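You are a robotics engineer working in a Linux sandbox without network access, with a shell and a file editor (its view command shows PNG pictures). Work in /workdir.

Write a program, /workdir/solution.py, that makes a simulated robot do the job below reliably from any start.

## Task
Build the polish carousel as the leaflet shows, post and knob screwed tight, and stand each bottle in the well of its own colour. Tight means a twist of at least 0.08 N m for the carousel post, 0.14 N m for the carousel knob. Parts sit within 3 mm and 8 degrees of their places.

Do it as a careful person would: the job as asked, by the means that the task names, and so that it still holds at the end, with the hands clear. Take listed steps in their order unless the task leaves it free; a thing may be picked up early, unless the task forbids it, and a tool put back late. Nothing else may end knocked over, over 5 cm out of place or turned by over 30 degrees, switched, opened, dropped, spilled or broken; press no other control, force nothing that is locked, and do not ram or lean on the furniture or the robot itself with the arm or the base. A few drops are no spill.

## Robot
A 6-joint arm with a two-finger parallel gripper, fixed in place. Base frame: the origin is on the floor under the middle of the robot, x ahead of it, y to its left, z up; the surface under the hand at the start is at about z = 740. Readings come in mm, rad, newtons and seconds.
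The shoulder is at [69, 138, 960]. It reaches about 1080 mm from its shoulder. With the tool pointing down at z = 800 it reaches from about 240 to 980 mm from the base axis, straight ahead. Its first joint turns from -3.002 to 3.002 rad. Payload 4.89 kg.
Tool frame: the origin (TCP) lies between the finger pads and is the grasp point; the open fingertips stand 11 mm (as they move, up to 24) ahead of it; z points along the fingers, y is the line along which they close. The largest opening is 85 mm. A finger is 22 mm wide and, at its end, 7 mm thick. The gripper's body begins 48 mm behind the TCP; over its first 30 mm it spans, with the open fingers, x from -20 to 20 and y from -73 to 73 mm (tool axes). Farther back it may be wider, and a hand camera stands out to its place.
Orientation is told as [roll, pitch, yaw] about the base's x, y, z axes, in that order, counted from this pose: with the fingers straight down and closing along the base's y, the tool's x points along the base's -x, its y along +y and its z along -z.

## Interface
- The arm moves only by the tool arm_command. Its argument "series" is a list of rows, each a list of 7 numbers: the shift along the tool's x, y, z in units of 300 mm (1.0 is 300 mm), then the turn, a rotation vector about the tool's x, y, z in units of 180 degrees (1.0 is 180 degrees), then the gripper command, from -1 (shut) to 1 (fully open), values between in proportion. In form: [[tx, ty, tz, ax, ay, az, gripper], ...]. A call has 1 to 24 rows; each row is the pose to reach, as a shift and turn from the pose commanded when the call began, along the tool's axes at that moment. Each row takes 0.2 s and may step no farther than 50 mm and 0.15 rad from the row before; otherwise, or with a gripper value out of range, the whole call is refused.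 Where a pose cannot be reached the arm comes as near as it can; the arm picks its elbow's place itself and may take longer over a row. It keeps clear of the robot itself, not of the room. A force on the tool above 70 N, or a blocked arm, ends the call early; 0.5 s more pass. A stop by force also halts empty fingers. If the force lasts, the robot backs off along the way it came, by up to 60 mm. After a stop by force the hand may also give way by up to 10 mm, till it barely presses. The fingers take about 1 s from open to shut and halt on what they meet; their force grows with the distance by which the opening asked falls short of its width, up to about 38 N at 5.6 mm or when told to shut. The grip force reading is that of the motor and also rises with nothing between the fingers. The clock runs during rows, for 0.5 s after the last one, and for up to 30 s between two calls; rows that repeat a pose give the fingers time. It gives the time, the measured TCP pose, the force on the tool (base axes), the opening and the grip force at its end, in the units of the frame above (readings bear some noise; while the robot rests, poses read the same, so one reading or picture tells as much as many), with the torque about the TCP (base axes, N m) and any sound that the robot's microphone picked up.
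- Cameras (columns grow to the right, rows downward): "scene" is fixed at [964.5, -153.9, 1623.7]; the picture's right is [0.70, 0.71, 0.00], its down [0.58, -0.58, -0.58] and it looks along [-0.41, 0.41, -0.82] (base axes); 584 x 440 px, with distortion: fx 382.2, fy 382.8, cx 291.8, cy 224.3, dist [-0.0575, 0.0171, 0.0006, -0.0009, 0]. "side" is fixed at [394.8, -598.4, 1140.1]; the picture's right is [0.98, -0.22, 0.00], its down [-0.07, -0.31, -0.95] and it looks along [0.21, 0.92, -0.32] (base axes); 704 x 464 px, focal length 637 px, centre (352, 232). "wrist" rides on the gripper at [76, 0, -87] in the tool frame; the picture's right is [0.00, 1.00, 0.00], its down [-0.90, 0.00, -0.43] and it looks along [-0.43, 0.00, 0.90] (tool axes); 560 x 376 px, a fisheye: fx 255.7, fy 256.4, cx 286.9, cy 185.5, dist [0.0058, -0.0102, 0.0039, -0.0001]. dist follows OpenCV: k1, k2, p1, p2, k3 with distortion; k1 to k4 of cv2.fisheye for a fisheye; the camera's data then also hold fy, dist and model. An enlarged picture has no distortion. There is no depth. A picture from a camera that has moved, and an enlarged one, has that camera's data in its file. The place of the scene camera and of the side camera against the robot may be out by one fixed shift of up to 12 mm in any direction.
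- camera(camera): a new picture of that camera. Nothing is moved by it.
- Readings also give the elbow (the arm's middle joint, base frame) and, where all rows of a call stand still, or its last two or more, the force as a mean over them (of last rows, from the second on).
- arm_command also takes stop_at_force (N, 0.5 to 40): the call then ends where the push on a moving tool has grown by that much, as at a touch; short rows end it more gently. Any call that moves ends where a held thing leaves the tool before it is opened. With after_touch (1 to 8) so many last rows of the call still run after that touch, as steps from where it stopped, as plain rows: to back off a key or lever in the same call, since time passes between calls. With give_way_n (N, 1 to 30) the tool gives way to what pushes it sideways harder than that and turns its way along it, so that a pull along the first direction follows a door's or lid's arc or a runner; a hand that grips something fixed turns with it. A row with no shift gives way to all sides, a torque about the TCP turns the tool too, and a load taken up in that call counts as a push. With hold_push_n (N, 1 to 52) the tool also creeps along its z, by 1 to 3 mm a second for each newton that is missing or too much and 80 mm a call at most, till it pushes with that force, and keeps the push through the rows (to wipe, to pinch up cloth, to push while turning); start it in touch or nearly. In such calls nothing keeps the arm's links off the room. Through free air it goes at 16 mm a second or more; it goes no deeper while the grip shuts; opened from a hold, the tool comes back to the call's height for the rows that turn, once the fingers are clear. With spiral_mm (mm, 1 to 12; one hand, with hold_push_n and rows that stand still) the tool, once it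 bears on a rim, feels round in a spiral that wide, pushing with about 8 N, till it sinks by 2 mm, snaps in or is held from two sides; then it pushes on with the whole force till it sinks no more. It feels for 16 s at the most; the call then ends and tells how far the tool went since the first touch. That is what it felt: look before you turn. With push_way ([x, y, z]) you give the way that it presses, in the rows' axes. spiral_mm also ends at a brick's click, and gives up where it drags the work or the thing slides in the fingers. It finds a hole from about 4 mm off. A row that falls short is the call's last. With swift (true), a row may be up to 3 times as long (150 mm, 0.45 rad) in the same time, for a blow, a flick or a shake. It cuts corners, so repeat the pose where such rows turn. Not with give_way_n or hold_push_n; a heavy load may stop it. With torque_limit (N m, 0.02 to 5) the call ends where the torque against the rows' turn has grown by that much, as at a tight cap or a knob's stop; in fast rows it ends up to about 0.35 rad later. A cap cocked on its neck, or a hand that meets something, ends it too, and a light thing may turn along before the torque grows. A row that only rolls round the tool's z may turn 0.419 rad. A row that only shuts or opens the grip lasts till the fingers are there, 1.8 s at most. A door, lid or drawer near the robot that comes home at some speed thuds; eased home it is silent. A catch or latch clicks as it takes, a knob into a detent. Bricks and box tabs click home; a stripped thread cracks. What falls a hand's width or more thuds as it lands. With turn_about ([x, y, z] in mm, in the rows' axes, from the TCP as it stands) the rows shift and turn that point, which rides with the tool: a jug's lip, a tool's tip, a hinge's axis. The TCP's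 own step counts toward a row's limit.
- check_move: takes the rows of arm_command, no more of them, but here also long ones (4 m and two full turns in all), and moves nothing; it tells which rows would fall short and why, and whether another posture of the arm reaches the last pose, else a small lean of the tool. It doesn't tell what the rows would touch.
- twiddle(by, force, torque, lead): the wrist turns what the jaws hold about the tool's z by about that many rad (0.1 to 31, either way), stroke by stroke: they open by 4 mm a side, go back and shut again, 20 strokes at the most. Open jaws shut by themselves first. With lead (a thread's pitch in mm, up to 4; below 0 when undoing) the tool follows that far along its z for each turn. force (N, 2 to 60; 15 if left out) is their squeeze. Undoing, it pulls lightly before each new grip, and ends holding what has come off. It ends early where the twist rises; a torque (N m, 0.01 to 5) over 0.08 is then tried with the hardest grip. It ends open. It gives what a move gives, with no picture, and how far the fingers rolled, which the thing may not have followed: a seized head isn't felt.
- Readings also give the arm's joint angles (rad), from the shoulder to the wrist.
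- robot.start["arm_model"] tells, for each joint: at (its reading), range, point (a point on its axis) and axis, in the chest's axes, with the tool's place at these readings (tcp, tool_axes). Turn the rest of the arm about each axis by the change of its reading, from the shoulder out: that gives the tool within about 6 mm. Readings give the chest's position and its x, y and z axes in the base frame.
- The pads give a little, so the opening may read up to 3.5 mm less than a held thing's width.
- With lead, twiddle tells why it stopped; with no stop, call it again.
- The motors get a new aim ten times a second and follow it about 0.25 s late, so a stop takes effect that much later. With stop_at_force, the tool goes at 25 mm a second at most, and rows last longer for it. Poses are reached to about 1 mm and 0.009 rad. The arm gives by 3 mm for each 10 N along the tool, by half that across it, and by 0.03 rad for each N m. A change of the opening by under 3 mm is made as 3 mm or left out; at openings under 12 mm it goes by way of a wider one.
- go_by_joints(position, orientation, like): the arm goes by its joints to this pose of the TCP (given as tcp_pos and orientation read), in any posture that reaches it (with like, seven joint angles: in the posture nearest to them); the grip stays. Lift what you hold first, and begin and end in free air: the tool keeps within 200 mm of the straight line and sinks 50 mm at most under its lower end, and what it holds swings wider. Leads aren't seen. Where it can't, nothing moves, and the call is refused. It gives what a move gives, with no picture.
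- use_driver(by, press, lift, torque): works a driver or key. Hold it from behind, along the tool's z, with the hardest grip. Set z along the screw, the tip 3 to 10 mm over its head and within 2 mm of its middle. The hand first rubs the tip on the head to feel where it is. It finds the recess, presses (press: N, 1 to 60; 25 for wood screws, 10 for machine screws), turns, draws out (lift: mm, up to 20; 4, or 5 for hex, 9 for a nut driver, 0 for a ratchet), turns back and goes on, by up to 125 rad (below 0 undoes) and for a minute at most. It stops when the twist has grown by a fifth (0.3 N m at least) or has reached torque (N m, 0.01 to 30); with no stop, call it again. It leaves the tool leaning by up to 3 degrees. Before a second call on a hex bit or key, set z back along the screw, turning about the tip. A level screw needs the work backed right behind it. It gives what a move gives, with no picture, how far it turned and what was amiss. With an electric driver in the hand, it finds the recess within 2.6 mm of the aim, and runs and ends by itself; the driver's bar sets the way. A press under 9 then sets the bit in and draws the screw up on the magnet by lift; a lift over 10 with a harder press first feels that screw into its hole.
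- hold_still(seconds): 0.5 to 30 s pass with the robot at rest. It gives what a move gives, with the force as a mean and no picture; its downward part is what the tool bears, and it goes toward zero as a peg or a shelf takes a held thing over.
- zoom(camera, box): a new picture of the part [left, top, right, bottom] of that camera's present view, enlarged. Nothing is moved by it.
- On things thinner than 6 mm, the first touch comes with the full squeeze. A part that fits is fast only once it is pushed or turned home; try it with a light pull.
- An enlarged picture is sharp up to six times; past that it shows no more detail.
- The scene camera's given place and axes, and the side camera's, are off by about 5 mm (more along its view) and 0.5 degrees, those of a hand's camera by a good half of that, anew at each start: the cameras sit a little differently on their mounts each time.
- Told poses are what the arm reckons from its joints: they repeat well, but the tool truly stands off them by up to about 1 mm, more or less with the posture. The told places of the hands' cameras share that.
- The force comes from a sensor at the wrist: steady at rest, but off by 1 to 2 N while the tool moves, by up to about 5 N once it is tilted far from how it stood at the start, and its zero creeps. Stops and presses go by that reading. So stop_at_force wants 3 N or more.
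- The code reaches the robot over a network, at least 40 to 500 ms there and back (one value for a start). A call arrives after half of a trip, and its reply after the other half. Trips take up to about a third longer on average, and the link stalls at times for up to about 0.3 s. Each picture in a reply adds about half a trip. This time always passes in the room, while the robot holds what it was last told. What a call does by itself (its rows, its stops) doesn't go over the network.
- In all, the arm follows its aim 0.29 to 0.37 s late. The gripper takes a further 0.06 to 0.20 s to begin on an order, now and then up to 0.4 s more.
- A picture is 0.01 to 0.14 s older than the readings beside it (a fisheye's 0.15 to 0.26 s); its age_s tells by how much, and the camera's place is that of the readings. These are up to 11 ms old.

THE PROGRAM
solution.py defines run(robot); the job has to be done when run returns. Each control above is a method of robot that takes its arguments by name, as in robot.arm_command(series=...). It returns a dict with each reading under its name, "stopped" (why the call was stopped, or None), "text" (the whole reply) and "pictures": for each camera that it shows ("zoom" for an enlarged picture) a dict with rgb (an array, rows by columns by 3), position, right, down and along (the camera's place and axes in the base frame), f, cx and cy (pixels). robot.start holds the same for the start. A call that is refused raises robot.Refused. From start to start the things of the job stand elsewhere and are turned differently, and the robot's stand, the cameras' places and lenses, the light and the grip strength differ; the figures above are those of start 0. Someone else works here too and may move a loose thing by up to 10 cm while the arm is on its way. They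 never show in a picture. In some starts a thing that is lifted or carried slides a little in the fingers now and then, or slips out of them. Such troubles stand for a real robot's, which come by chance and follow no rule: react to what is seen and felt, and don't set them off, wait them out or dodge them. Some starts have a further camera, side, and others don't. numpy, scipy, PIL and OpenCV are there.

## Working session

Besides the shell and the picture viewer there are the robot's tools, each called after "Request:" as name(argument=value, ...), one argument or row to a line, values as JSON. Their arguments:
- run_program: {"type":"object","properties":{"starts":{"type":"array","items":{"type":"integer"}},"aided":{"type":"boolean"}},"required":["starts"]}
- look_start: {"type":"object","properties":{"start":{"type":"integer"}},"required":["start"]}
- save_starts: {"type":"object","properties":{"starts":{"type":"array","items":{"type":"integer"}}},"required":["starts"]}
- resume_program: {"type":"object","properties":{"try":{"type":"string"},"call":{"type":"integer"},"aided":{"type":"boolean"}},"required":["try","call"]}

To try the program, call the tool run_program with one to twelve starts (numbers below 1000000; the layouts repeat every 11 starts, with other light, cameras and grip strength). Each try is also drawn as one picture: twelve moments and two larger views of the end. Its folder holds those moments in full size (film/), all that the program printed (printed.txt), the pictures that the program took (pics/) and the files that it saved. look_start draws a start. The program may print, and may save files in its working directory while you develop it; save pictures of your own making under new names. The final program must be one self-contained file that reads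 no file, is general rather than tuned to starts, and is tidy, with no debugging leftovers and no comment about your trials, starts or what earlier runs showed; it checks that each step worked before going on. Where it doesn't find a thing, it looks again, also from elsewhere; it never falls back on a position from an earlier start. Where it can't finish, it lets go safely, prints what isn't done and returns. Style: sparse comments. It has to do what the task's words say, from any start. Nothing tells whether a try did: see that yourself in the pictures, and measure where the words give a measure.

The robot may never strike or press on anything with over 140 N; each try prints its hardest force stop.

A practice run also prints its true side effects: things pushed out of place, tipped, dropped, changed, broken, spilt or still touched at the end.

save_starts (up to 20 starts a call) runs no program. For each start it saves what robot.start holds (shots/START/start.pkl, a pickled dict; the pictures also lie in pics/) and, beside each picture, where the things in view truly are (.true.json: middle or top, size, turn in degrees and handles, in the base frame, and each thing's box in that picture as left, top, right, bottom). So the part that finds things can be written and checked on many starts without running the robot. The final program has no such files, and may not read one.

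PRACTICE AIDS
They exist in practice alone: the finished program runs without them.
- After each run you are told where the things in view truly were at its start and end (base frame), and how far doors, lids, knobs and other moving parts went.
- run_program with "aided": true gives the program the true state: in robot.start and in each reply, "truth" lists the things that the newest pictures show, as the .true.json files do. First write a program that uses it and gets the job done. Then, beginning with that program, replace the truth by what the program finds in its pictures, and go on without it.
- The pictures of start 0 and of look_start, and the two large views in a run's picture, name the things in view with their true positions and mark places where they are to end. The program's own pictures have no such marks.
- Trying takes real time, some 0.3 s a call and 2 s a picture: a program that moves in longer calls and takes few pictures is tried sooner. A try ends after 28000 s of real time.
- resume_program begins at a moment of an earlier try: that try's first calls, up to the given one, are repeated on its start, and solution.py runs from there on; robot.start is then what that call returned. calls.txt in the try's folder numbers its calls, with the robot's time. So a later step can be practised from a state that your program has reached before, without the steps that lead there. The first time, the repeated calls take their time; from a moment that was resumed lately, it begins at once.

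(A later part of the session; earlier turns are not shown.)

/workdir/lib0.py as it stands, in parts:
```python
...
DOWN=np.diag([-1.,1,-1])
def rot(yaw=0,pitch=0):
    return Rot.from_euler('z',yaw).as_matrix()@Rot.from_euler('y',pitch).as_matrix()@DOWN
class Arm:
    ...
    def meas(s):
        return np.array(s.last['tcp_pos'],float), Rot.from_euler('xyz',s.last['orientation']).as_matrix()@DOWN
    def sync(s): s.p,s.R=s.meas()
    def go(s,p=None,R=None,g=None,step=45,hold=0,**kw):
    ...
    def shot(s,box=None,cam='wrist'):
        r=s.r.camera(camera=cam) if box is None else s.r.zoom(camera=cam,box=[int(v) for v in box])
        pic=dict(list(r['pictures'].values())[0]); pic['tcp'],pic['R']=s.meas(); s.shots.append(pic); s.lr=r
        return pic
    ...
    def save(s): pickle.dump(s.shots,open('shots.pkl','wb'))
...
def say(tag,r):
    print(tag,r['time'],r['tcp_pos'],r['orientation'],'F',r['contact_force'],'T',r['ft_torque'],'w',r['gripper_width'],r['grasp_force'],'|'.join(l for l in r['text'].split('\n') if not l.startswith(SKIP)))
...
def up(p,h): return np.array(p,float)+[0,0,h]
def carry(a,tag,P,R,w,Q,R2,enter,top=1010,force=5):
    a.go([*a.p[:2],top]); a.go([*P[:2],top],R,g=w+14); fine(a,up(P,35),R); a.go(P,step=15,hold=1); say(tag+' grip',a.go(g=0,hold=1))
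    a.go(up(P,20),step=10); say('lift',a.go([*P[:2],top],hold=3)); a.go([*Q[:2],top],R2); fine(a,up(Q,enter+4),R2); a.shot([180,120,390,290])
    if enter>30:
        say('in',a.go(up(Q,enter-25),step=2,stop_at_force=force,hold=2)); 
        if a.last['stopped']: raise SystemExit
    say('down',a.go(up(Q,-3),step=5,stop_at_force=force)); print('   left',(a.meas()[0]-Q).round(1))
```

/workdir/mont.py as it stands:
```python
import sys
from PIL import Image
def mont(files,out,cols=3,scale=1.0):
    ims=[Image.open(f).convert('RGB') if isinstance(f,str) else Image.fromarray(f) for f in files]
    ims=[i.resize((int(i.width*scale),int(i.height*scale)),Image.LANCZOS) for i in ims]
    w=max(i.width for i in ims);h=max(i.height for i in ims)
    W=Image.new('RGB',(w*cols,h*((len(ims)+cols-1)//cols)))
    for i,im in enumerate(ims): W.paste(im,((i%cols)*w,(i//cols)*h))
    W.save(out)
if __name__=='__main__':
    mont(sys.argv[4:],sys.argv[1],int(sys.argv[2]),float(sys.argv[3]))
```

```bash
cd /workdir; tail -12 runs/007_start3/calls.txt | tr '\n' ';'; cat >> lib0.py <<'E'
def fine(a,p,R=None):
    R=a.R if R is None else R; p=np.array(p,float); out=[]
    for h in (8,4,0):
        if h==8 or np.linalg.norm(er)>.0025: a.go(up(p,h+3),R@Rot.from_rotvec([0,0,.03]).as_matrix())
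        a.go(up(p,h),R,hold=2)
        m,M=a.meas(); e=up(p,h)-m; er=Rot.from_matrix(R@M.T).as_rotvec(); out.append((e.round(1).tolist(),(er*1000).round().tolist()))
        if h: a.sync()
    print('  fine',out)
E
cat lib0.py > solution.py; cat >> solution.py <<'E'
def run(robot):
  a=Arm(robot); a.g=0
  try:
    R=rot(1.57,-.56); o=-12*R[:,2]; Q=o+[*B,Z+52+42]
    a.go(up(a.p,30)); fine(a,up(Q,141),R); say('pink',a.go(up(Q,-3),step=10,stop_at_force=10)); print('   left',(a.meas()[0]-Q).round(1))
    a.go(g=38,hold=1); a.go(a.p-40*R[:,2])
    carry(a,'small',[367.73,51.98,Z+41],rot(0),28,[*B,Z+104+41],rot(.33),85,top=1030,force=10); a.go(g=38,hold=1)
    carry(a,'black',[385.67,432.95,Z+44],rot(0),24,[*B,Z+134+44],rot(0),55,top=1030,force=10); a.go(g=38,hold=1)
    carry(a,'knob',[430,180,Z+27],rot(1.57),30,[*B,Z+180+27],rot(1.57),9)
    for i in range(4):
        r=a.last=robot.twiddle(by=25,force=20,torque=.18,lead=1.25); a.sync(); say('tw',r)
        if r['stopped']: break
    a.go(g=50); a.go(up(a.p,60),hold=2); a.shot([150,60,410,290])
    c=pickle.load(open('/workdir/shots/3/start.pkl','rb'))['pictures']['side'] if 0 else dict(position=np.array([121,-1180.4,1389.8]),cx=352,cy=232,f=637.4,right=np.array([.9739,-.227,0]),along=np.array([.2152,.9234,-.3177]))
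    c['down']=np.cross(c['along'],c['right']); q=np.array([*B,870])-c['position']; u=c['cx']+c['f']*q@c['right']/(q@c['along']); v=c['cy']+c['f']*q@c['down']/(q@c['along'])
    a.shot([u-55,v-38,u+55,v+38],cam='side')
  except SystemExit: pass
  a.save()
E
```

```text
89 231.4 s arm_command;90 233.3 s arm_command;91 234.6 s arm_command;92 237.2 s arm_command;93 238.7 s arm_command;94 240.1 s arm_command;95 241.4 s arm_command;96 242.7 s arm_command;97 244.1 s arm_command;98 245.4 s arm_command;99 245.7 s zoom;100 248.8 s arm_command;
```

Request:
resume_program(
  try="007_start3",
  call=85,
)

```text
start 3: the program ran to its end; ended at 512 s after 84 calls; force stops 0; side effects: none; picture: runs/009_start3/film.png
truly, at the start (base frame, mm): red lacquer middle [534.0, 492.0, 780.0], turned -132.0 degrees; orange lacquer middle [621.0, 504.0, 780.0], turned 156.0 degrees; yellow lacquer middle [532.0, 773.0, 774.0], turned 110.0 degrees; green lacquer middle [467.0, 665.0, 780.0], turned -82.0 degrees; teal lacquer middle [442.0, 794.0, 774.0], turned -24.0 degrees; blue lacquer middle [639.0, 756.0, 774.0], turned -145.0 degrees; purple lacquer middle [453.0, 543.0, 780.0], turned -16.0 degrees; pink lacquer middle [390.0, 623.0, 780.0], turned 18.0 degrees; large tier middle [562.0, 78.0, 761.0], turned -90.0 degrees; white lacquer middle [350.0, 778.0, 774.0], turned 134.0 degrees; beige lacquer middle [457.0, 413.0, 780.0], turned 131.0 degrees; brown lacquer middle [547.0, 543.0, 780.0], turned -91.0 degrees; grey lacquer middle [562.0, 683.0, 780.0], turned -39.0 degrees; black lacquer middle [612.0, 445.0, 780.0], turned -40.0 degrees; small tier middle [367.0, 52.0, 761.0], turned -109.0 degrees; pink sleeve middle [452.0, 270.0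, 772.0], turned -77.0 degrees
truly, at the end (base frame, mm): red lacquer middle [534.0, 492.0, 780.0], turned -132.0 degrees; orange lacquer middle [621.0, 504.0, 780.0], turned 156.0 degrees; yellow lacquer middle [532.0, 773.0, 774.0], turned 110.0 degrees; green lacquer middle [467.0, 665.0, 780.0], turned -82.0 degrees; teal lacquer middle [442.0, 794.0, 774.0], turned -24.0 degrees; blue lacquer middle [639.0, 756.0, 774.0], turned -145.0 degrees; purple lacquer middle [453.0, 543.0, 780.0], turned -16.0 degrees; pink lacquer middle [390.0, 623.0, 780.0], turned 18.0 degrees; large tier middle [563.0, 78.0, 761.0], turned -90.0 degrees; white lacquer middle [350.0, 778.0, 774.0], turned 134.0 degrees; beige lacquer middle [457.0, 413.0, 780.0], turned 131.0 degrees; brown lacquer middle [547.0, 543.0, 780.0], turned -91.0 degrees; grey lacquer middle [562.0, 683.0, 780.0], turned -39.0 degrees; black lacquer middle [612.0, 445.0, 780.0], turned -40.0 degrees; small tier middle [565.0, 341.0, 783.0], turned -96.0 degrees; pink sleeve middle [452.0, 270.0, 772.0], turned -77.0 degrees
([-0.2, 0.5, 0.3], [-4.0, 6.0, 5.0])]
in 270.1 [565.6, 340.4, 949.6] [0.002, -0.007, 0.325] F [-0.6, 1.0, -0.7] T [-0.09, 0.02, 0.01] w 26.1 38.4 mean force: [-0.93, 1.0, -0.25]
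down 273.7 [565.8, 340.8, 887.1] [0.004, -0.004, 0.325] F [-3.0, 2.1, 1.0] T [-0.04, 0.14, 0.02] w 26.1 38.5 
   left [ 0.1  0.7 -2.6]
  fine [([-0.9, -1.2, 0.2], [-3.0, 5.0, 7.0]), ([-0.0, 0.4, 0.3], [4.0, 2.0, -2.0]), ([-0.4, -0.4, -0.2], [0.0, -7.0, -3.0])]
black grip 291.5 [385.5, 433.1, 788.9] [0.0, 0.007, 0.003] F [0.0, 1.0, 0.7] T [-0.13, 0.0, 0.0] w 23.8 38.6 mean force: [-0.01, 1.03, 0.64]
lift 295.4 [385.9, 432.7, 1030.0] [0.0, 0.007, 0.003] F [0.4, 0.8, 0.0] T [-0.14, 0.07, 0.0] w 23.8 39.0 mean force: [-0.12, 0.34, 0.39]
  fine [([-0.6, 0.5, 0.7], [-2.0, -5.0, -2.0]), ([0.1, -1.1, -0.4], [4.0, 2.0, 0.0]), ([-0.4, 0.4, 0.3], [-9.0, 2.0, 3.0])]
in 310.3 [565.5, 340.0, 953.2] [0.01, 0.002, -0.003] F [-3.2, 1.9, 2.0] T [-0.03, 0.08, 0.0] w 23.8 39.3 mean force: [-3.19, 1.81, 1.95]
down 312.6 [565.4, 340.2, 919.4] [0.01, 0.002, -0.003] F [-3.5, 1.7, 2.4] T [0.01, 0.06, -0.01] w 23.8 39.2 
   left [-0.3  0.1 -3.3]
  fine [([0.0, 0.2, 1.1], [-7.0, 2.0, 3.0]), ([-0.5, -0.8, 0.3], [-0.0, -4.0, 1.0]), ([0.1, 0.0, -0.3], [3.0, 5.0, -3.0])]
knob grip 331.6 [429.8, 179.7, 772.1] [-0.005, 0.003, 1.573] F [0.1, 0.5, 0.6] T [-0.06, -0.02, 0.01] w 29.7 39.0 mean force: [0.12, 0.48, 0.52]
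lift 335.5 [429.2, 180.3, 1010.2] [-0.005, 0.003, 1.571] F [0.2, 0.1, -0.4] T [-0.01, 0.03, -0.02] w 29.7 38.9 mean force: [-0.21, 0.04, 0.1]
  fine [([1.4, -0.9, -0.3], [4.0, 5.0, -3.0]), ([-0.7, 0.0, -0.1], [-0.0, -4.0, 1.0]), ([0.4, 0.4, 0.3], [-0.0, -4.0, 1.0])]
down 347.4 [564.9, 340.2, 959.6] [0.002, 0.0, 1.569] F [-0.9, 0.5, 0.8] T [-0.01, 0.02, 0.01] w 29.7 38.7 stopped in row 3: the force on the tool changed by as much as was asked; the commanded pose now lies on the row's line, as far along as the tool got
   left [-0.8  0.1  7.9]
tw 414.3 [564.8, 340.9, 957.5] [0.011, -0.012, -2.263] F [0.0, 0.3, 0.3] T [-0.04, -0.01, 0.01] w 43.9 0.0 mean force: [0.11, 0.16, 0.4]|fingers rolled: 19.548|strokes: 7
tw 481.4 [564.3, 341.1, 956.5] [0.006, -0.012, -2.262] F [0.2, 0.2, 0.3] T [-0.03, 0.03, 0.01] w 43.9 0.1 mean force: [0.27, 0.17, 0.32]|fingers rolled: 15.708|strokes: 6
tw 507.9 [564.6, 340.9, 956.7] [-0.009, -0.01, -0.728] F [0.5, 0.4, 0.7] T [-0.07, 0.09, -0.01] w 43.9 0.3 mean force: [0.32, 0.3, 0.33]|fingers rolled: 2.339|strokes: 3|stopped: the twist at the wrist rose to the torque asked for
```

```bash
cd /workdir; head -9 runs/009_start3/printed.txt | cut -c1-250; sed -n '1,3p;14,18p;83,88p' runs/009_start3/calls.txt | tr '\n' ';'; echo; sed -n '1,3p;14,18p;83,88p' runs/007_start3/calls.txt | tr '\n' ';'; ls runs/009_start3/film
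```

```text
  fine [([-0.4, -0.3, 0.1], [0.0, -0.0, 4.0]), ([0.1, 0.6, -0.1], [-0.0, 3.0, -1.0]), ([0.6, -0.3, 0.1], [-0.0, 3.0, -1.0])]
pink 230.9 [566.0, 333.5, 960.2] [-0.004, -0.56, 1.573] F [-0.4, -1.1, 1.0] T [0.0, -0.09, -0.05] w 0.0 31.6 stopped in row 5: the force on the tool changed by as much as was asked; the commanded pose now lies on the row's line, as far along as the t
   left [  0.3  -0.3 111.3]
  fine [([1.0, -0.7, -0.5], [4.0, -3.0, 3.0]), ([0.1, -0.1, -0.6], [-3.0, 2.0, 1.0]), ([0.1, -0.2, 0.4], [3.0, -2.0, -0.0])]
small grip 250.7 [367.2, 52.2, 785.7] [-0.003, 0.002, 0.002] F [0.3, 1.0, 1.8] T [-0.12, 0.01, 0.04] w 26.1 38.7 mean force: [0.23, 0.3, 1.45]
lift 254.7 [368.2, 52.0, 1029.3] [-0.003, 0.002, 0.0] F [-0.3, 0.6, -0.7] T [-0.09, -0.03, 0.0] w 26.1 38.9 mean force: [-0.74, 0.79, -0.02]
  fine [([0.5, 0.2, 1.0], [1.0, -3.0, -4.0]), ([0.1, -0.7, 0.2], [1.0, -4.0, -3.0]), ([-0.2, 0.5, 0.3], [-4.0, 6.0, 5.0])]
in 270.1 [565.6, 340.4, 949.6] [0.002, -0.007, 0.325] F [-0.6, 1.0, -0.7] T [-0.09, 0.02, 0.01] w 26.1 38.4 mean force: [-0.93, 1.0, -0.25]
down 273.7 [565.8, 340.8, 887.1] [0.004, -0.004, 0.325] F [-3.0, 2.1, 1.0] T [-0.04, 0.14, 0.02] w 26.1 38.5 
1 1.8 s arm_command;2 3.6 s arm_command;3 5.5 s arm_command;14 104.9 s arm_command;15 106.9 s arm_command;16 107.2 s check_move;17 108.3 s arm_command;18 109.9 s arm_command;83 214.4 s arm_command;84 216.5 s arm_command;85 217.9 s arm_command;86 219.7 s arm_command;87 221.4 s arm_command;88 222.9 s arm_command;
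1 1.8 s arm_command;2 3.6 s arm_command;3 5.5 s arm_command;14 104.9 s arm_command;15 106.9 s arm_command;16 107.2 s check_move;17 108.3 s arm_command;18 109.9 s arm_command;83 222.1 s arm_command;84 224.3 s arm_command;85 225.6 s arm_command;86 227.0 s arm_command;87 228.3 s arm_command;88 229.6 s arm_command;00_105s.png
01_119s.png
02_134s.png
03_159s.png
04_179s.png
05_201s.png
06_227s.png
07_255s.png
08_285s.png
09_337s.png
10_481s.png
11_512s.png
```

View /workdir/runs/009_start3/film.png

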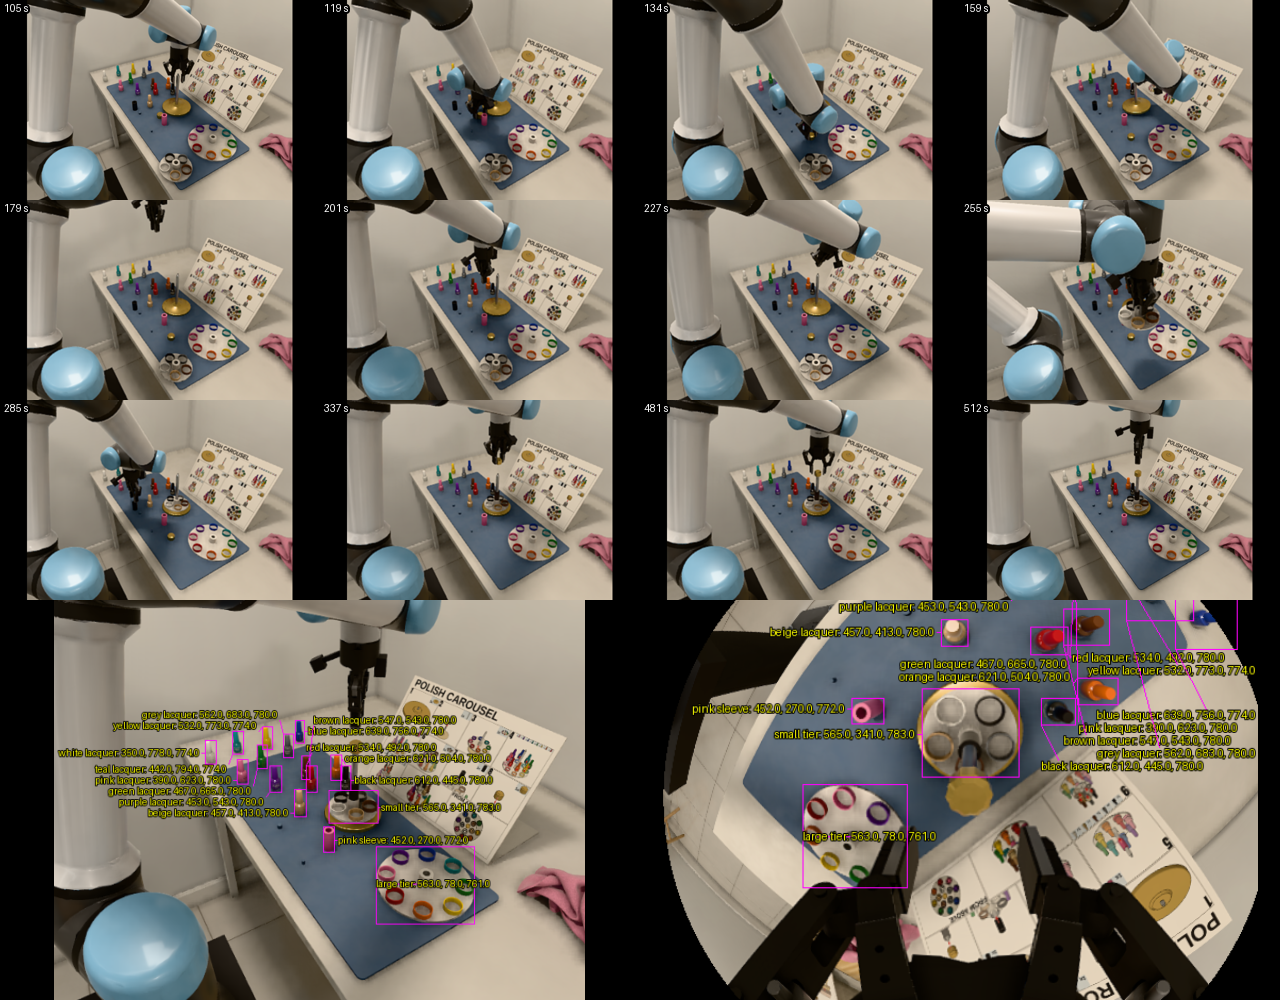

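```bash
cd /workdir; cat lib0.py > solution.py; cat >> solution.py <<'E'
def run(robot):
    a=Arm(robot); am=robot.start['arm_model']
    def fk(q):
        R=np.eye(3)
        for ax,q0,qq in zip(am['axis'],am['at'],q): R=R@Rot.from_rotvec(np.array(ax)*(qq-q0)).as_matrix()
        return R@np.array(am['tool_axes']).T
    P=np.array([560,340,1000.])
    def log(t):
        m,M=a.meas(); print(t,(a.p-P).round(1),(m-P).round(1),(Rot.from_matrix(a.R@DOWN).as_rotvec()*1000).round(),(Rot.from_matrix(fk(a.last['joint angles'])@DOWN).as_rotvec()*1000).round())
    np.set_printoptions(suppress=True)
    a.go(P,rot(),hold=3); log('arrive')
    for i in range(1,9): a.go(P+[0,0,.3*i],Rot.from_rotvec([.002*i,0,0]).as_matrix()@DOWN,hold=1); log('s')
    for i in range(0,9):
        a.go(P+[0,0,10],Rot.from_rotvec([0,.05,0]).as_matrix()@DOWN); a.go(P+[.3*i,0,0],Rot.from_rotvec([.002*i,0,0]).as_matrix()@DOWN,hold=2); log('ob')
    for i in range(0,6):
        a.go(P+[0,0,10],rot()); a.go(P+[.3*i,0,0],hold=2); log('t')
E
```

```text
(no output)
```

Request:
run_program(
  starts=[3],
)

```text
start 3: the program ran to its end; ended at 54 s after 39 calls; force stops 0; side effects: none; picture: runs/010_start3/film.png
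truly, at the start (base frame, mm): red lacquer middle [534.0, 492.0, 780.0], turned -132.0 degrees; orange lacquer middle [621.0, 504.0, 780.0], turned 156.0 degrees; yellow lacquer middle [532.0, 773.0, 774.0], turned 110.0 degrees; green lacquer middle [467.0, 665.0, 780.0], turned -82.0 degrees; teal lacquer middle [442.0, 794.0, 774.0], turned -24.0 degrees; blue lacquer middle [639.0, 756.0, 774.0], turned -145.0 degrees; purple lacquer middle [453.0, 543.0, 780.0], turned -16.0 degrees; pink lacquer middle [390.0, 623.0, 780.0], turned 18.0 degrees; large tier middle [562.0, 78.0, 761.0], turned -90.0 degrees; white lacquer middle [350.0, 778.0, 774.0], turned 134.0 degrees; beige lacquer middle [457.0, 413.0, 780.0], turned 131.0 degrees; brown lacquer middle [547.0, 543.0, 780.0], turned -91.0 degrees; grey lacquer middle [562.0, 683.0, 780.0], turned -39.0 degrees; black lacquer middle [612.0, 445.0, 780.0], turned -40.0 degrees; small tier middle [367.0, 52.0, 761.0], turned -109.0 degrees; pink sleeve middle [452.0, 270.0, 772.0], turned -77.0 degrees
truly, at the end (base frame, mm): red lacquer middle [534.0, 492.0, 780.0], turned -132.0 degrees; orange lacquer middle [621.0, 504.0, 780.0], turned 156.0 degrees; yellow lacquer middle [532.0, 773.0, 774.0], turned 110.0 degrees; green lacquer middle [467.0, 665.0, 780.0], turned -82.0 degrees; teal lacquer middle [442.0, 794.0, 774.0], turned -24.0 degrees; blue lacquer middle [639.0, 756.0, 774.0], turned -145.0 degrees; purple lacquer middle [453.0, 543.0, 780.0], turned -16.0 degrees; pink lacquer middle [390.0, 623.0, 780.0], turned 18.0 degrees; large tier middle [562.0, 78.0, 761.0], turned -90.0 degrees; white lacquer middle [350.0, 778.0, 774.0], turned 134.0 degrees; beige lacquer middle [457.0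, 413.0, 780.0], turned 131.0 degrees; brown lacquer middle [547.0, 543.0, 780.0], turned -91.0 degrees; grey lacquer middle [562.0, 683.0, 780.0], turned -39.0 degrees; black lacquer middle [612.0, 445.0, 780.0], turned -40.0 degrees; small tier middle [367.0, 52.0, 761.0], turned -109.0 degrees; pink sleeve middle [452.0, 270.0, 772.0], turned -77.0 degrees
arrive [0. 0. 0.] [-0.1  0.2 -0.1] [0. 0. 0.] [-0.  0.  0.]
s [0.  0.  0.3] [-0.2  0.2 -0.1] [2. 0. 0.] [-0.  0.  0.]
s [0.  0.  0.6] [-0.2  0.4  0.8] [4. 0. 0.] [-1.  2.  0.]
s [0.  0.  0.9] [-0.2  0.4  0.8] [6. 0. 0.] [-1.  2.  0.]
s [0.  0.  1.2] [-0.3  0.3  0.8] [8. 0. 0.] [ 7. -5.  0.]
s [0.  0.  1.5] [-0.2  0.3  0.8] [10.  0.  0.] [ 7. -5.  0.]
s [0.  0.  1.8] [-0.1  0.3  1.8] [12.  0.  0.] [11.  4.  0.]
s [0.  0.  2.1] [-0.1  0.3  1.8] [14.  0.  0.] [11.  4.  0.]
s [0.  0.  2.4] [-0.2  0.3  1.8] [16.  0.  0.] [11.  4.  0.]
ob [0. 0. 0.] [-0.2 -0.6 -0.1] [0. 0. 0.] [-0.  0.  0.]
ob [0.3 0.  0. ] [-0.1 -0.3 -0.3] [2. 0. 0.] [ 0. -1.  0.]
ob [0.6 0.  0. ] [ 1.1 -0.2 -0.2] [4. 0. 0.] [4. 1. 0.]
ob [0.9 0.  0. ] [1.  0.3 0.4] [6. 0. 0.] [3. 1. 0.]
ob [1.2 0.  0. ] [ 1.3 -0.2 -0.2] [8. 0. 0.] [ 7. -0.  0.]
ob [1.5 0.  0. ] [ 1.3 -0.1  0. ] [10.  0.  0.] [9. 0. 0.]
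ob [1.8 0.  0. ] [ 1.1  0.  -0.4] [12.  0.  0.] [10.  3.  0.]
ob [2.1 0.  0. ] [ 2.2 -0.5  0. ] [14.  0.  0.] [11.  1.  0.]
ob [2.4 0.  0. ] [ 2.3  0.  -0.9] [16.  0.  0.] [15.  0.  0.]
t [0. 0. 0.] [-0.4 -0.2  0. ] [0. 0. 0.] [-0.  0.  0.]
t [0.3 0.  0. ] [-0.5 -0.4  0.1] [0. 0. 0.] [-0.  0.  0.]
t [0.6 0.  0. ] [ 0.5 -0.8 -0.1] [0. 0. 0.] [-0.  0.  0.]
t [0.9 0.  0. ] [ 0.8  0.  -0.2] [0. 0. 0.] [-0.  0.  2.]
t [1.2 0.  0. ] [ 0.9  0.  -0.2] [0. 0. 0.] [-1.  2.  2.]
t [1.5 0.  0. ] [ 1.3 -0.1 -0.3] [0. 0. 0.] [-1.  2.  2.]
```

```bash
cd /workdir; cat > t3.py <<'E'
import pickle,json,numpy as np,cv2
from mont import mont
ims=[]
for s in range(11):
    c=pickle.load(open(f'shots/{s}/start.pkl','rb'))['pictures']['scene']
    L=[t for t in json.load(open(f'shots/{s}/pics/000_scene.true.json'))['things'] if t['name']=='large tier'][0]['centre']
    y,x=np.meshgrid(np.arange(950,-250,-2.),np.arange(400,-400,-2.)); P=np.dstack([x+L[0],y+L[1],0*x+743])
    q=(P-c['position'])@np.array([c['right'],c['down'],c['along']]).T; n=q[...,:2]/q[...,2:]; r=(n*n).sum(2,keepdims=True); uv=(n*(1+c['dist'][0]*r+c['dist'][1]*r*r)*c['f']+[c['cx'],c['cy']]).astype(np.float32)
    im=cv2.remap(c['rgb'],uv[...,0],uv[...,1],cv2.INTER_CUBIC); im[::50,::4]=255,0,0; im[::4,25::50]=255,0,0; ims.append(im)
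mont(ims,'pics/m.png',3)
E
python3 t3.py
cat lib0.py > solution.py; cat >> solution.py <<'E'
def run(robot):
    a=Arm(robot); P=[380.78,255.2]
    a.go([*P,Z+220],rot(),g=34); a.go([*P,Z+145],step=25,hold=1); a.go(g=0,hold=1)
    a.go([*P,Z+235],step=20)
    a.go([*B,Z+235]); a.go([*B,Z+145+38],step=20,hold=3)
    say('touch',a.go([*B,Z+145+20],step=5,stop_at_force=4))
    for t in (.12,.12,.16,.2,.25,.3,.4,.6):
        r=a.last=robot.twiddle(by=25 if t<.15 else 3,force=20,torque=t,lead=1.25); a.sync(); say(f'tw{t}',r)
    a.go(g=34); a.go([*B,Z+260],hold=2);  a.shot(); print([t['name'] for t in a.lr['truth']] if isinstance(a.lr['truth'],list) else a.lr['truth'].keys())
E
```

```text
(no output)
```

View /workdir/pics/m.png

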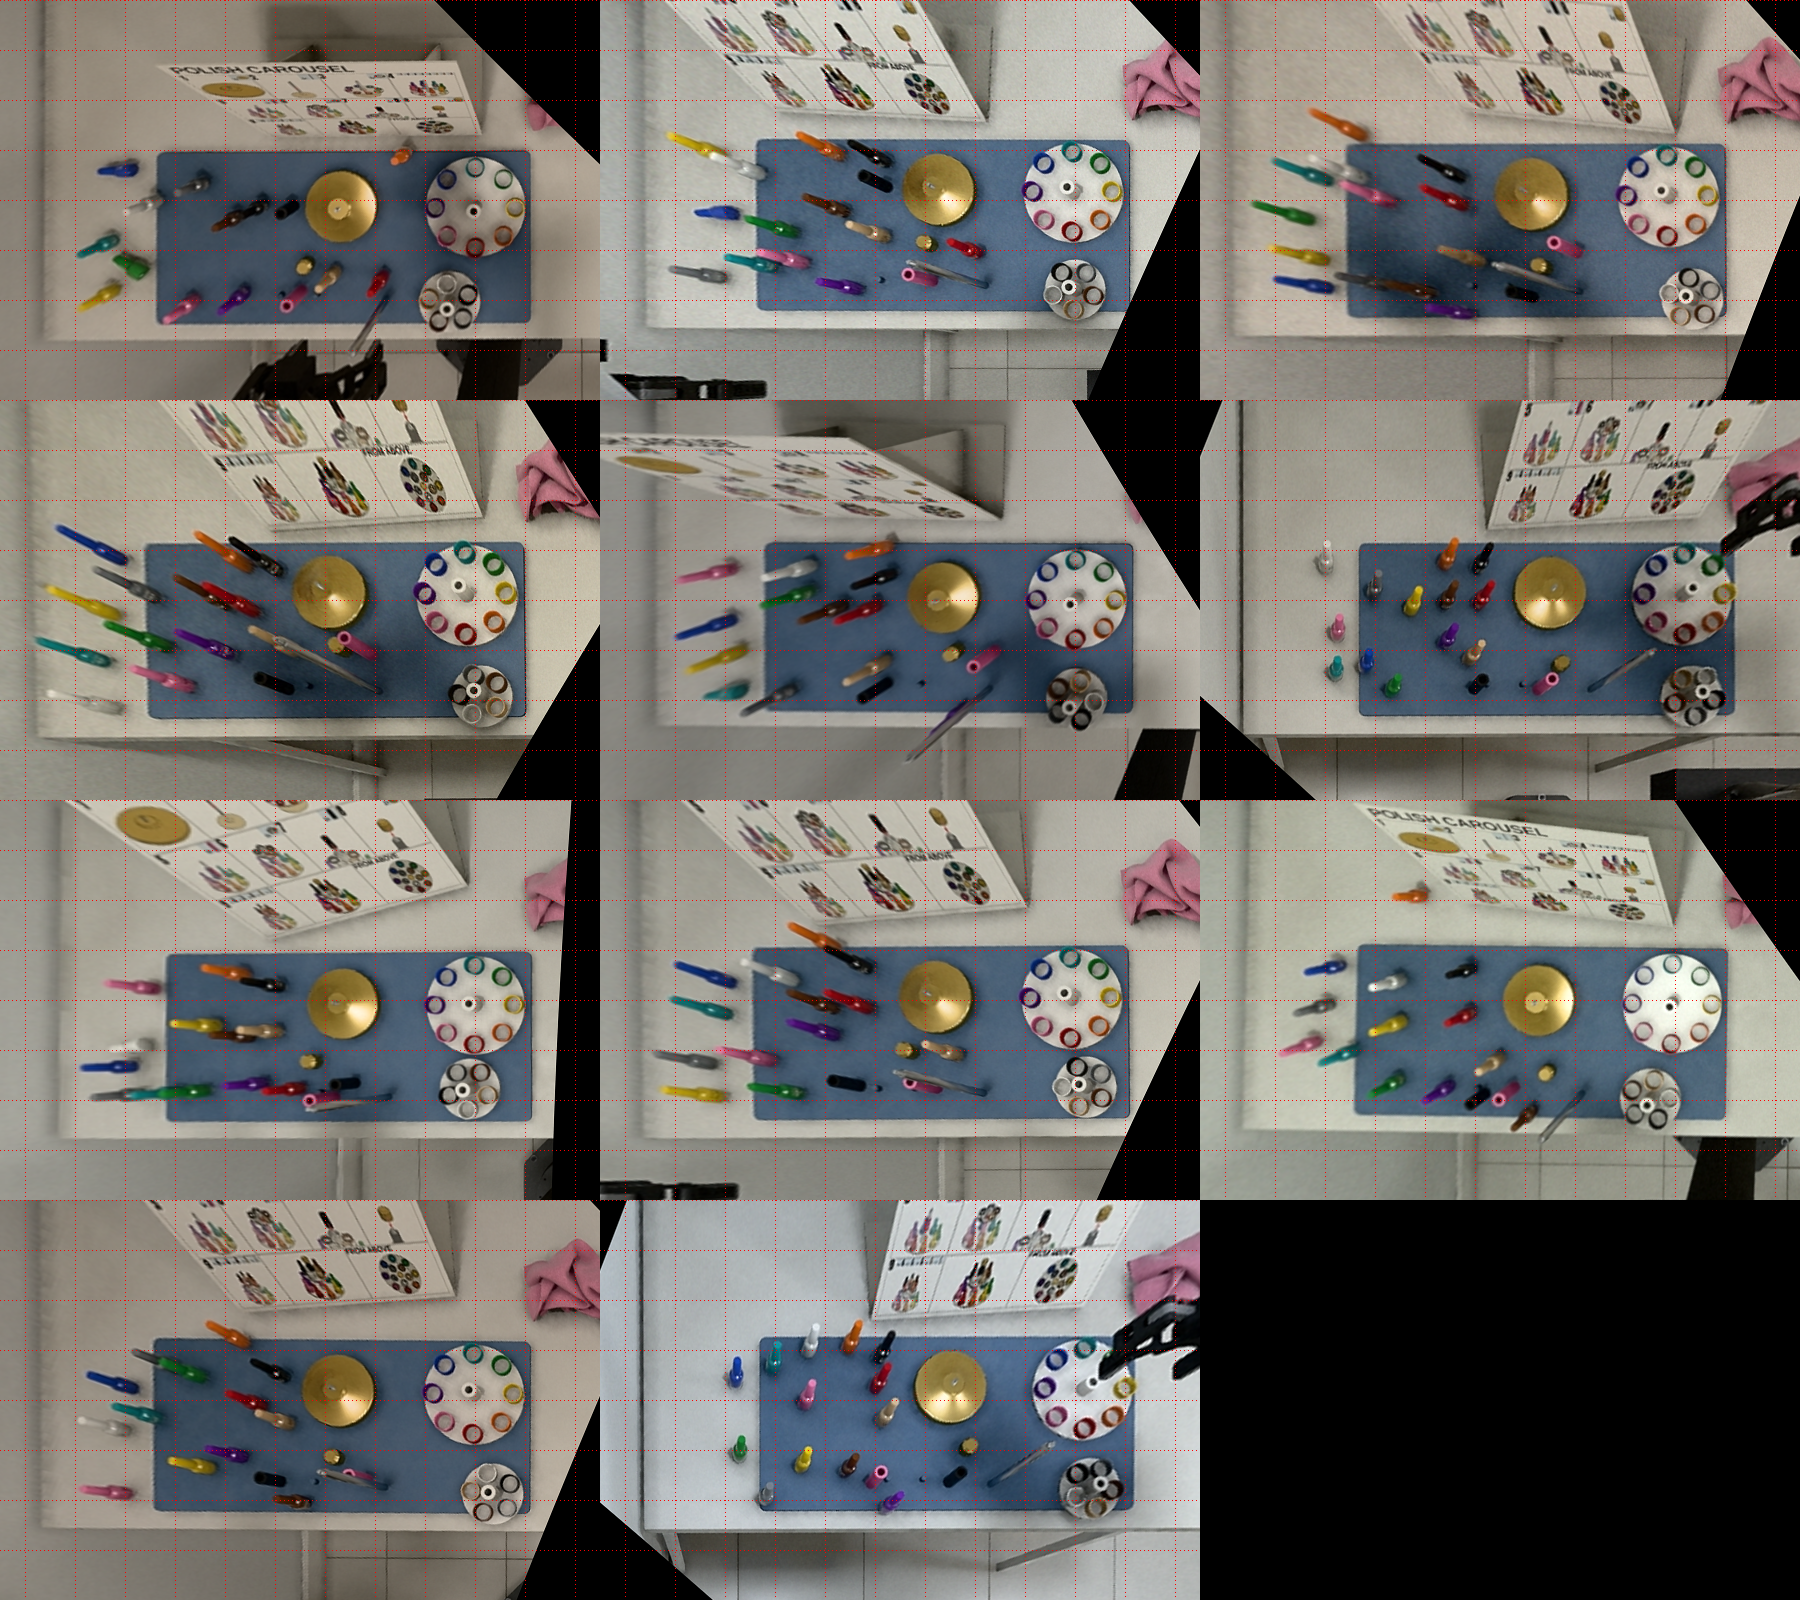

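Request:
run_program(
  starts=[3],
  aided=true,
)

```text
start 3: the program ran to its end; ended at 217 s after 18 calls; force stops 0; side effects: none; picture: runs/011_start3/film.png
truly, at the start (base frame, mm): red lacquer middle [534.0, 492.0, 780.0], turned -132.0 degrees; orange lacquer middle [621.0, 504.0, 780.0], turned 156.0 degrees; yellow lacquer middle [532.0, 773.0, 774.0], turned 110.0 degrees; green lacquer middle [467.0, 665.0, 780.0], turned -82.0 degrees; teal lacquer middle [442.0, 794.0, 774.0], turned -24.0 degrees; blue lacquer middle [639.0, 756.0, 774.0], turned -145.0 degrees; purple lacquer middle [453.0, 543.0, 780.0], turned -16.0 degrees; pink lacquer middle [390.0, 623.0, 780.0], turned 18.0 degrees; large tier middle [562.0, 78.0, 761.0], turned -90.0 degrees; white lacquer middle [350.0, 778.0, 774.0], turned 134.0 degrees; beige lacquer middle [457.0, 413.0, 780.0], turned 131.0 degrees; brown lacquer middle [547.0, 543.0, 780.0], turned -91.0 degrees; grey lacquer middle [562.0, 683.0, 780.0], turned -39.0 degrees; black lacquer middle [612.0, 445.0, 780.0], turned -40.0 degrees; small tier middle [367.0, 52.0, 761.0], turned -109.0 degrees; pink sleeve middle [452.0, 270.0, 772.0], turned -77.0 degrees
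truly, at the end (base frame, mm): red lacquer middle [534.0, 492.0, 780.0], turned -132.0 degrees; orange lacquer middle [621.0, 504.0, 780.0], turned 156.0 degrees; yellow lacquer middle [532.0, 773.0, 774.0], turned 110.0 degrees; green lacquer middle [467.0, 665.0, 780.0], turned -82.0 degrees; teal lacquer middle [442.0, 794.0, 774.0], turned -24.0 degrees; blue lacquer middle [639.0, 756.0, 774.0], turned -145.0 degrees; purple lacquer middle [453.0, 543.0, 780.0], turned -16.0 degrees; pink lacquer middle [390.0, 623.0, 780.0], turned 18.0 degrees; large tier middle [562.0, 78.0, 761.0], turned -90.0 degrees; white lacquer middle [350.0, 778.0, 774.0], turned 134.0 degrees; beige lacquer middle [457.0, 413.0, 780.0], turned 131.0 degrees; brown lacquer middle [547.0, 543.0, 780.0], turned -91.0 degrees; grey lacquer middle [562.0, 683.0, 780.0], turned -39.0 degrees; black lacquer middle [612.0, 445.0, 780.0], turned -40.0 degrees; small tier middle [367.0, 52.0, 761.0], turned -109.0 degrees; pink sleeve middle [452.0, 270.0, 772.0], turned -77.0 degrees
touch 13.3 [565.5, 339.6, 915.4] [0.0, 0.0, 0.0] F [-0.6, 0.3, 1.2] T [-0.04, -0.05, 0.02] w 13.5 38.4 stopped in row 4: the force on the tool changed by as much as was asked; the commanded pose now lies on the row's line, as far along as the tool got
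tw0.12 76.4 [564.9, 339.6, 913.0] [0.002, -0.016, -2.27] F [-0.7, 0.3, 0.4] T [-0.03, -0.08, 0.02] w 21.4 0.1 mean force: [-0.67, 0.22, 0.16]|fingers rolled: 17.977|strokes: 7
tw0.12 98.9 [565.5, 340.8, 913.0] [0.003, 0.007, 1.164] F [-0.1, 0.5, 0.3] T [-0.06, -0.01, 0.01] w 21.4 0.0 mean force: [-0.1, 0.49, 0.3]|fingers rolled: 0.681|strokes: 2|stopped: the twist at the wrist rose to the torque asked for
tw0.16 111.1 [565.7, 341.0, 913.0] [0.002, 0.009, 1.098] F [-0.3, 0.0, 0.3] T [0.0, -0.03, 0.01] w 21.4 0.0 mean force: [-0.27, 0.06, 0.35]|fingers rolled: 0.017|strokes: 2|stopped: the twist at the wrist rose to the torque asked for
tw0.2 124.7 [565.9, 340.7, 913.0] [0.0, 0.007, 0.707] F [0.1, 0.5, 0.4] T [-0.09, 0.04, 0.01] w 21.4 0.0 mean force: [-0.17, 0.54, 0.41]|fingers rolled: 0.279|strokes: 2|stopped: the twist at the wrist rose to the torque asked for
tw0.25 152.1 [564.4, 341.5, 913.5] [-0.002, 0.003, -0.197] F [-0.3, 0.1, 0.1] T [-0.03, -0.05, 0.0] w 21.4 0.0 mean force: [-0.1, 0.23, 0.18]|fingers rolled: 3.002|strokes: 4
tw0.3 171.7 [564.9, 342.1, 913.2] [-0.011, 0.0, -1.103] F [0.0, 0.6, 0.3] T [-0.08, 0.0, 0.0] w 21.4 0.0 mean force: [-0.09, 0.1, 0.31]|fingers rolled: 3.002|strokes: 3
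tw0.4 189.5 [563.6, 344.4, 913.0] [0.002, -0.005, -2.0] F [0.0, 0.2, -0.1] T [-0.03, 0.01, 0.0] w 21.4 0.0 mean force: [0.5, 0.37, -0.04]|fingers rolled: 3.002|strokes: 2
tw0.6 213.4 [563.9, 342.5, 913.1] [-0.004, -0.009, -1.855] F [-0.1, 0.4, 0.4] T [-0.06, -0.03, 0.01] w 21.4 0.1 mean force: [-0.01, 0.29, 0.42]|fingers rolled: 3.002|strokes: 3
['red lacquer', 'orange lacquer', 'yellow lacquer', 'green lacquer', 'teal lacquer', 'blue lacquer', 'purple lacquer', 'pink lacquer', 'large tier', 'white lacquer', 'beige lacquer', 'brown lacquer', 'grey lacquer', 'black lacquer', 'small tier', 'pink sleeve']
```

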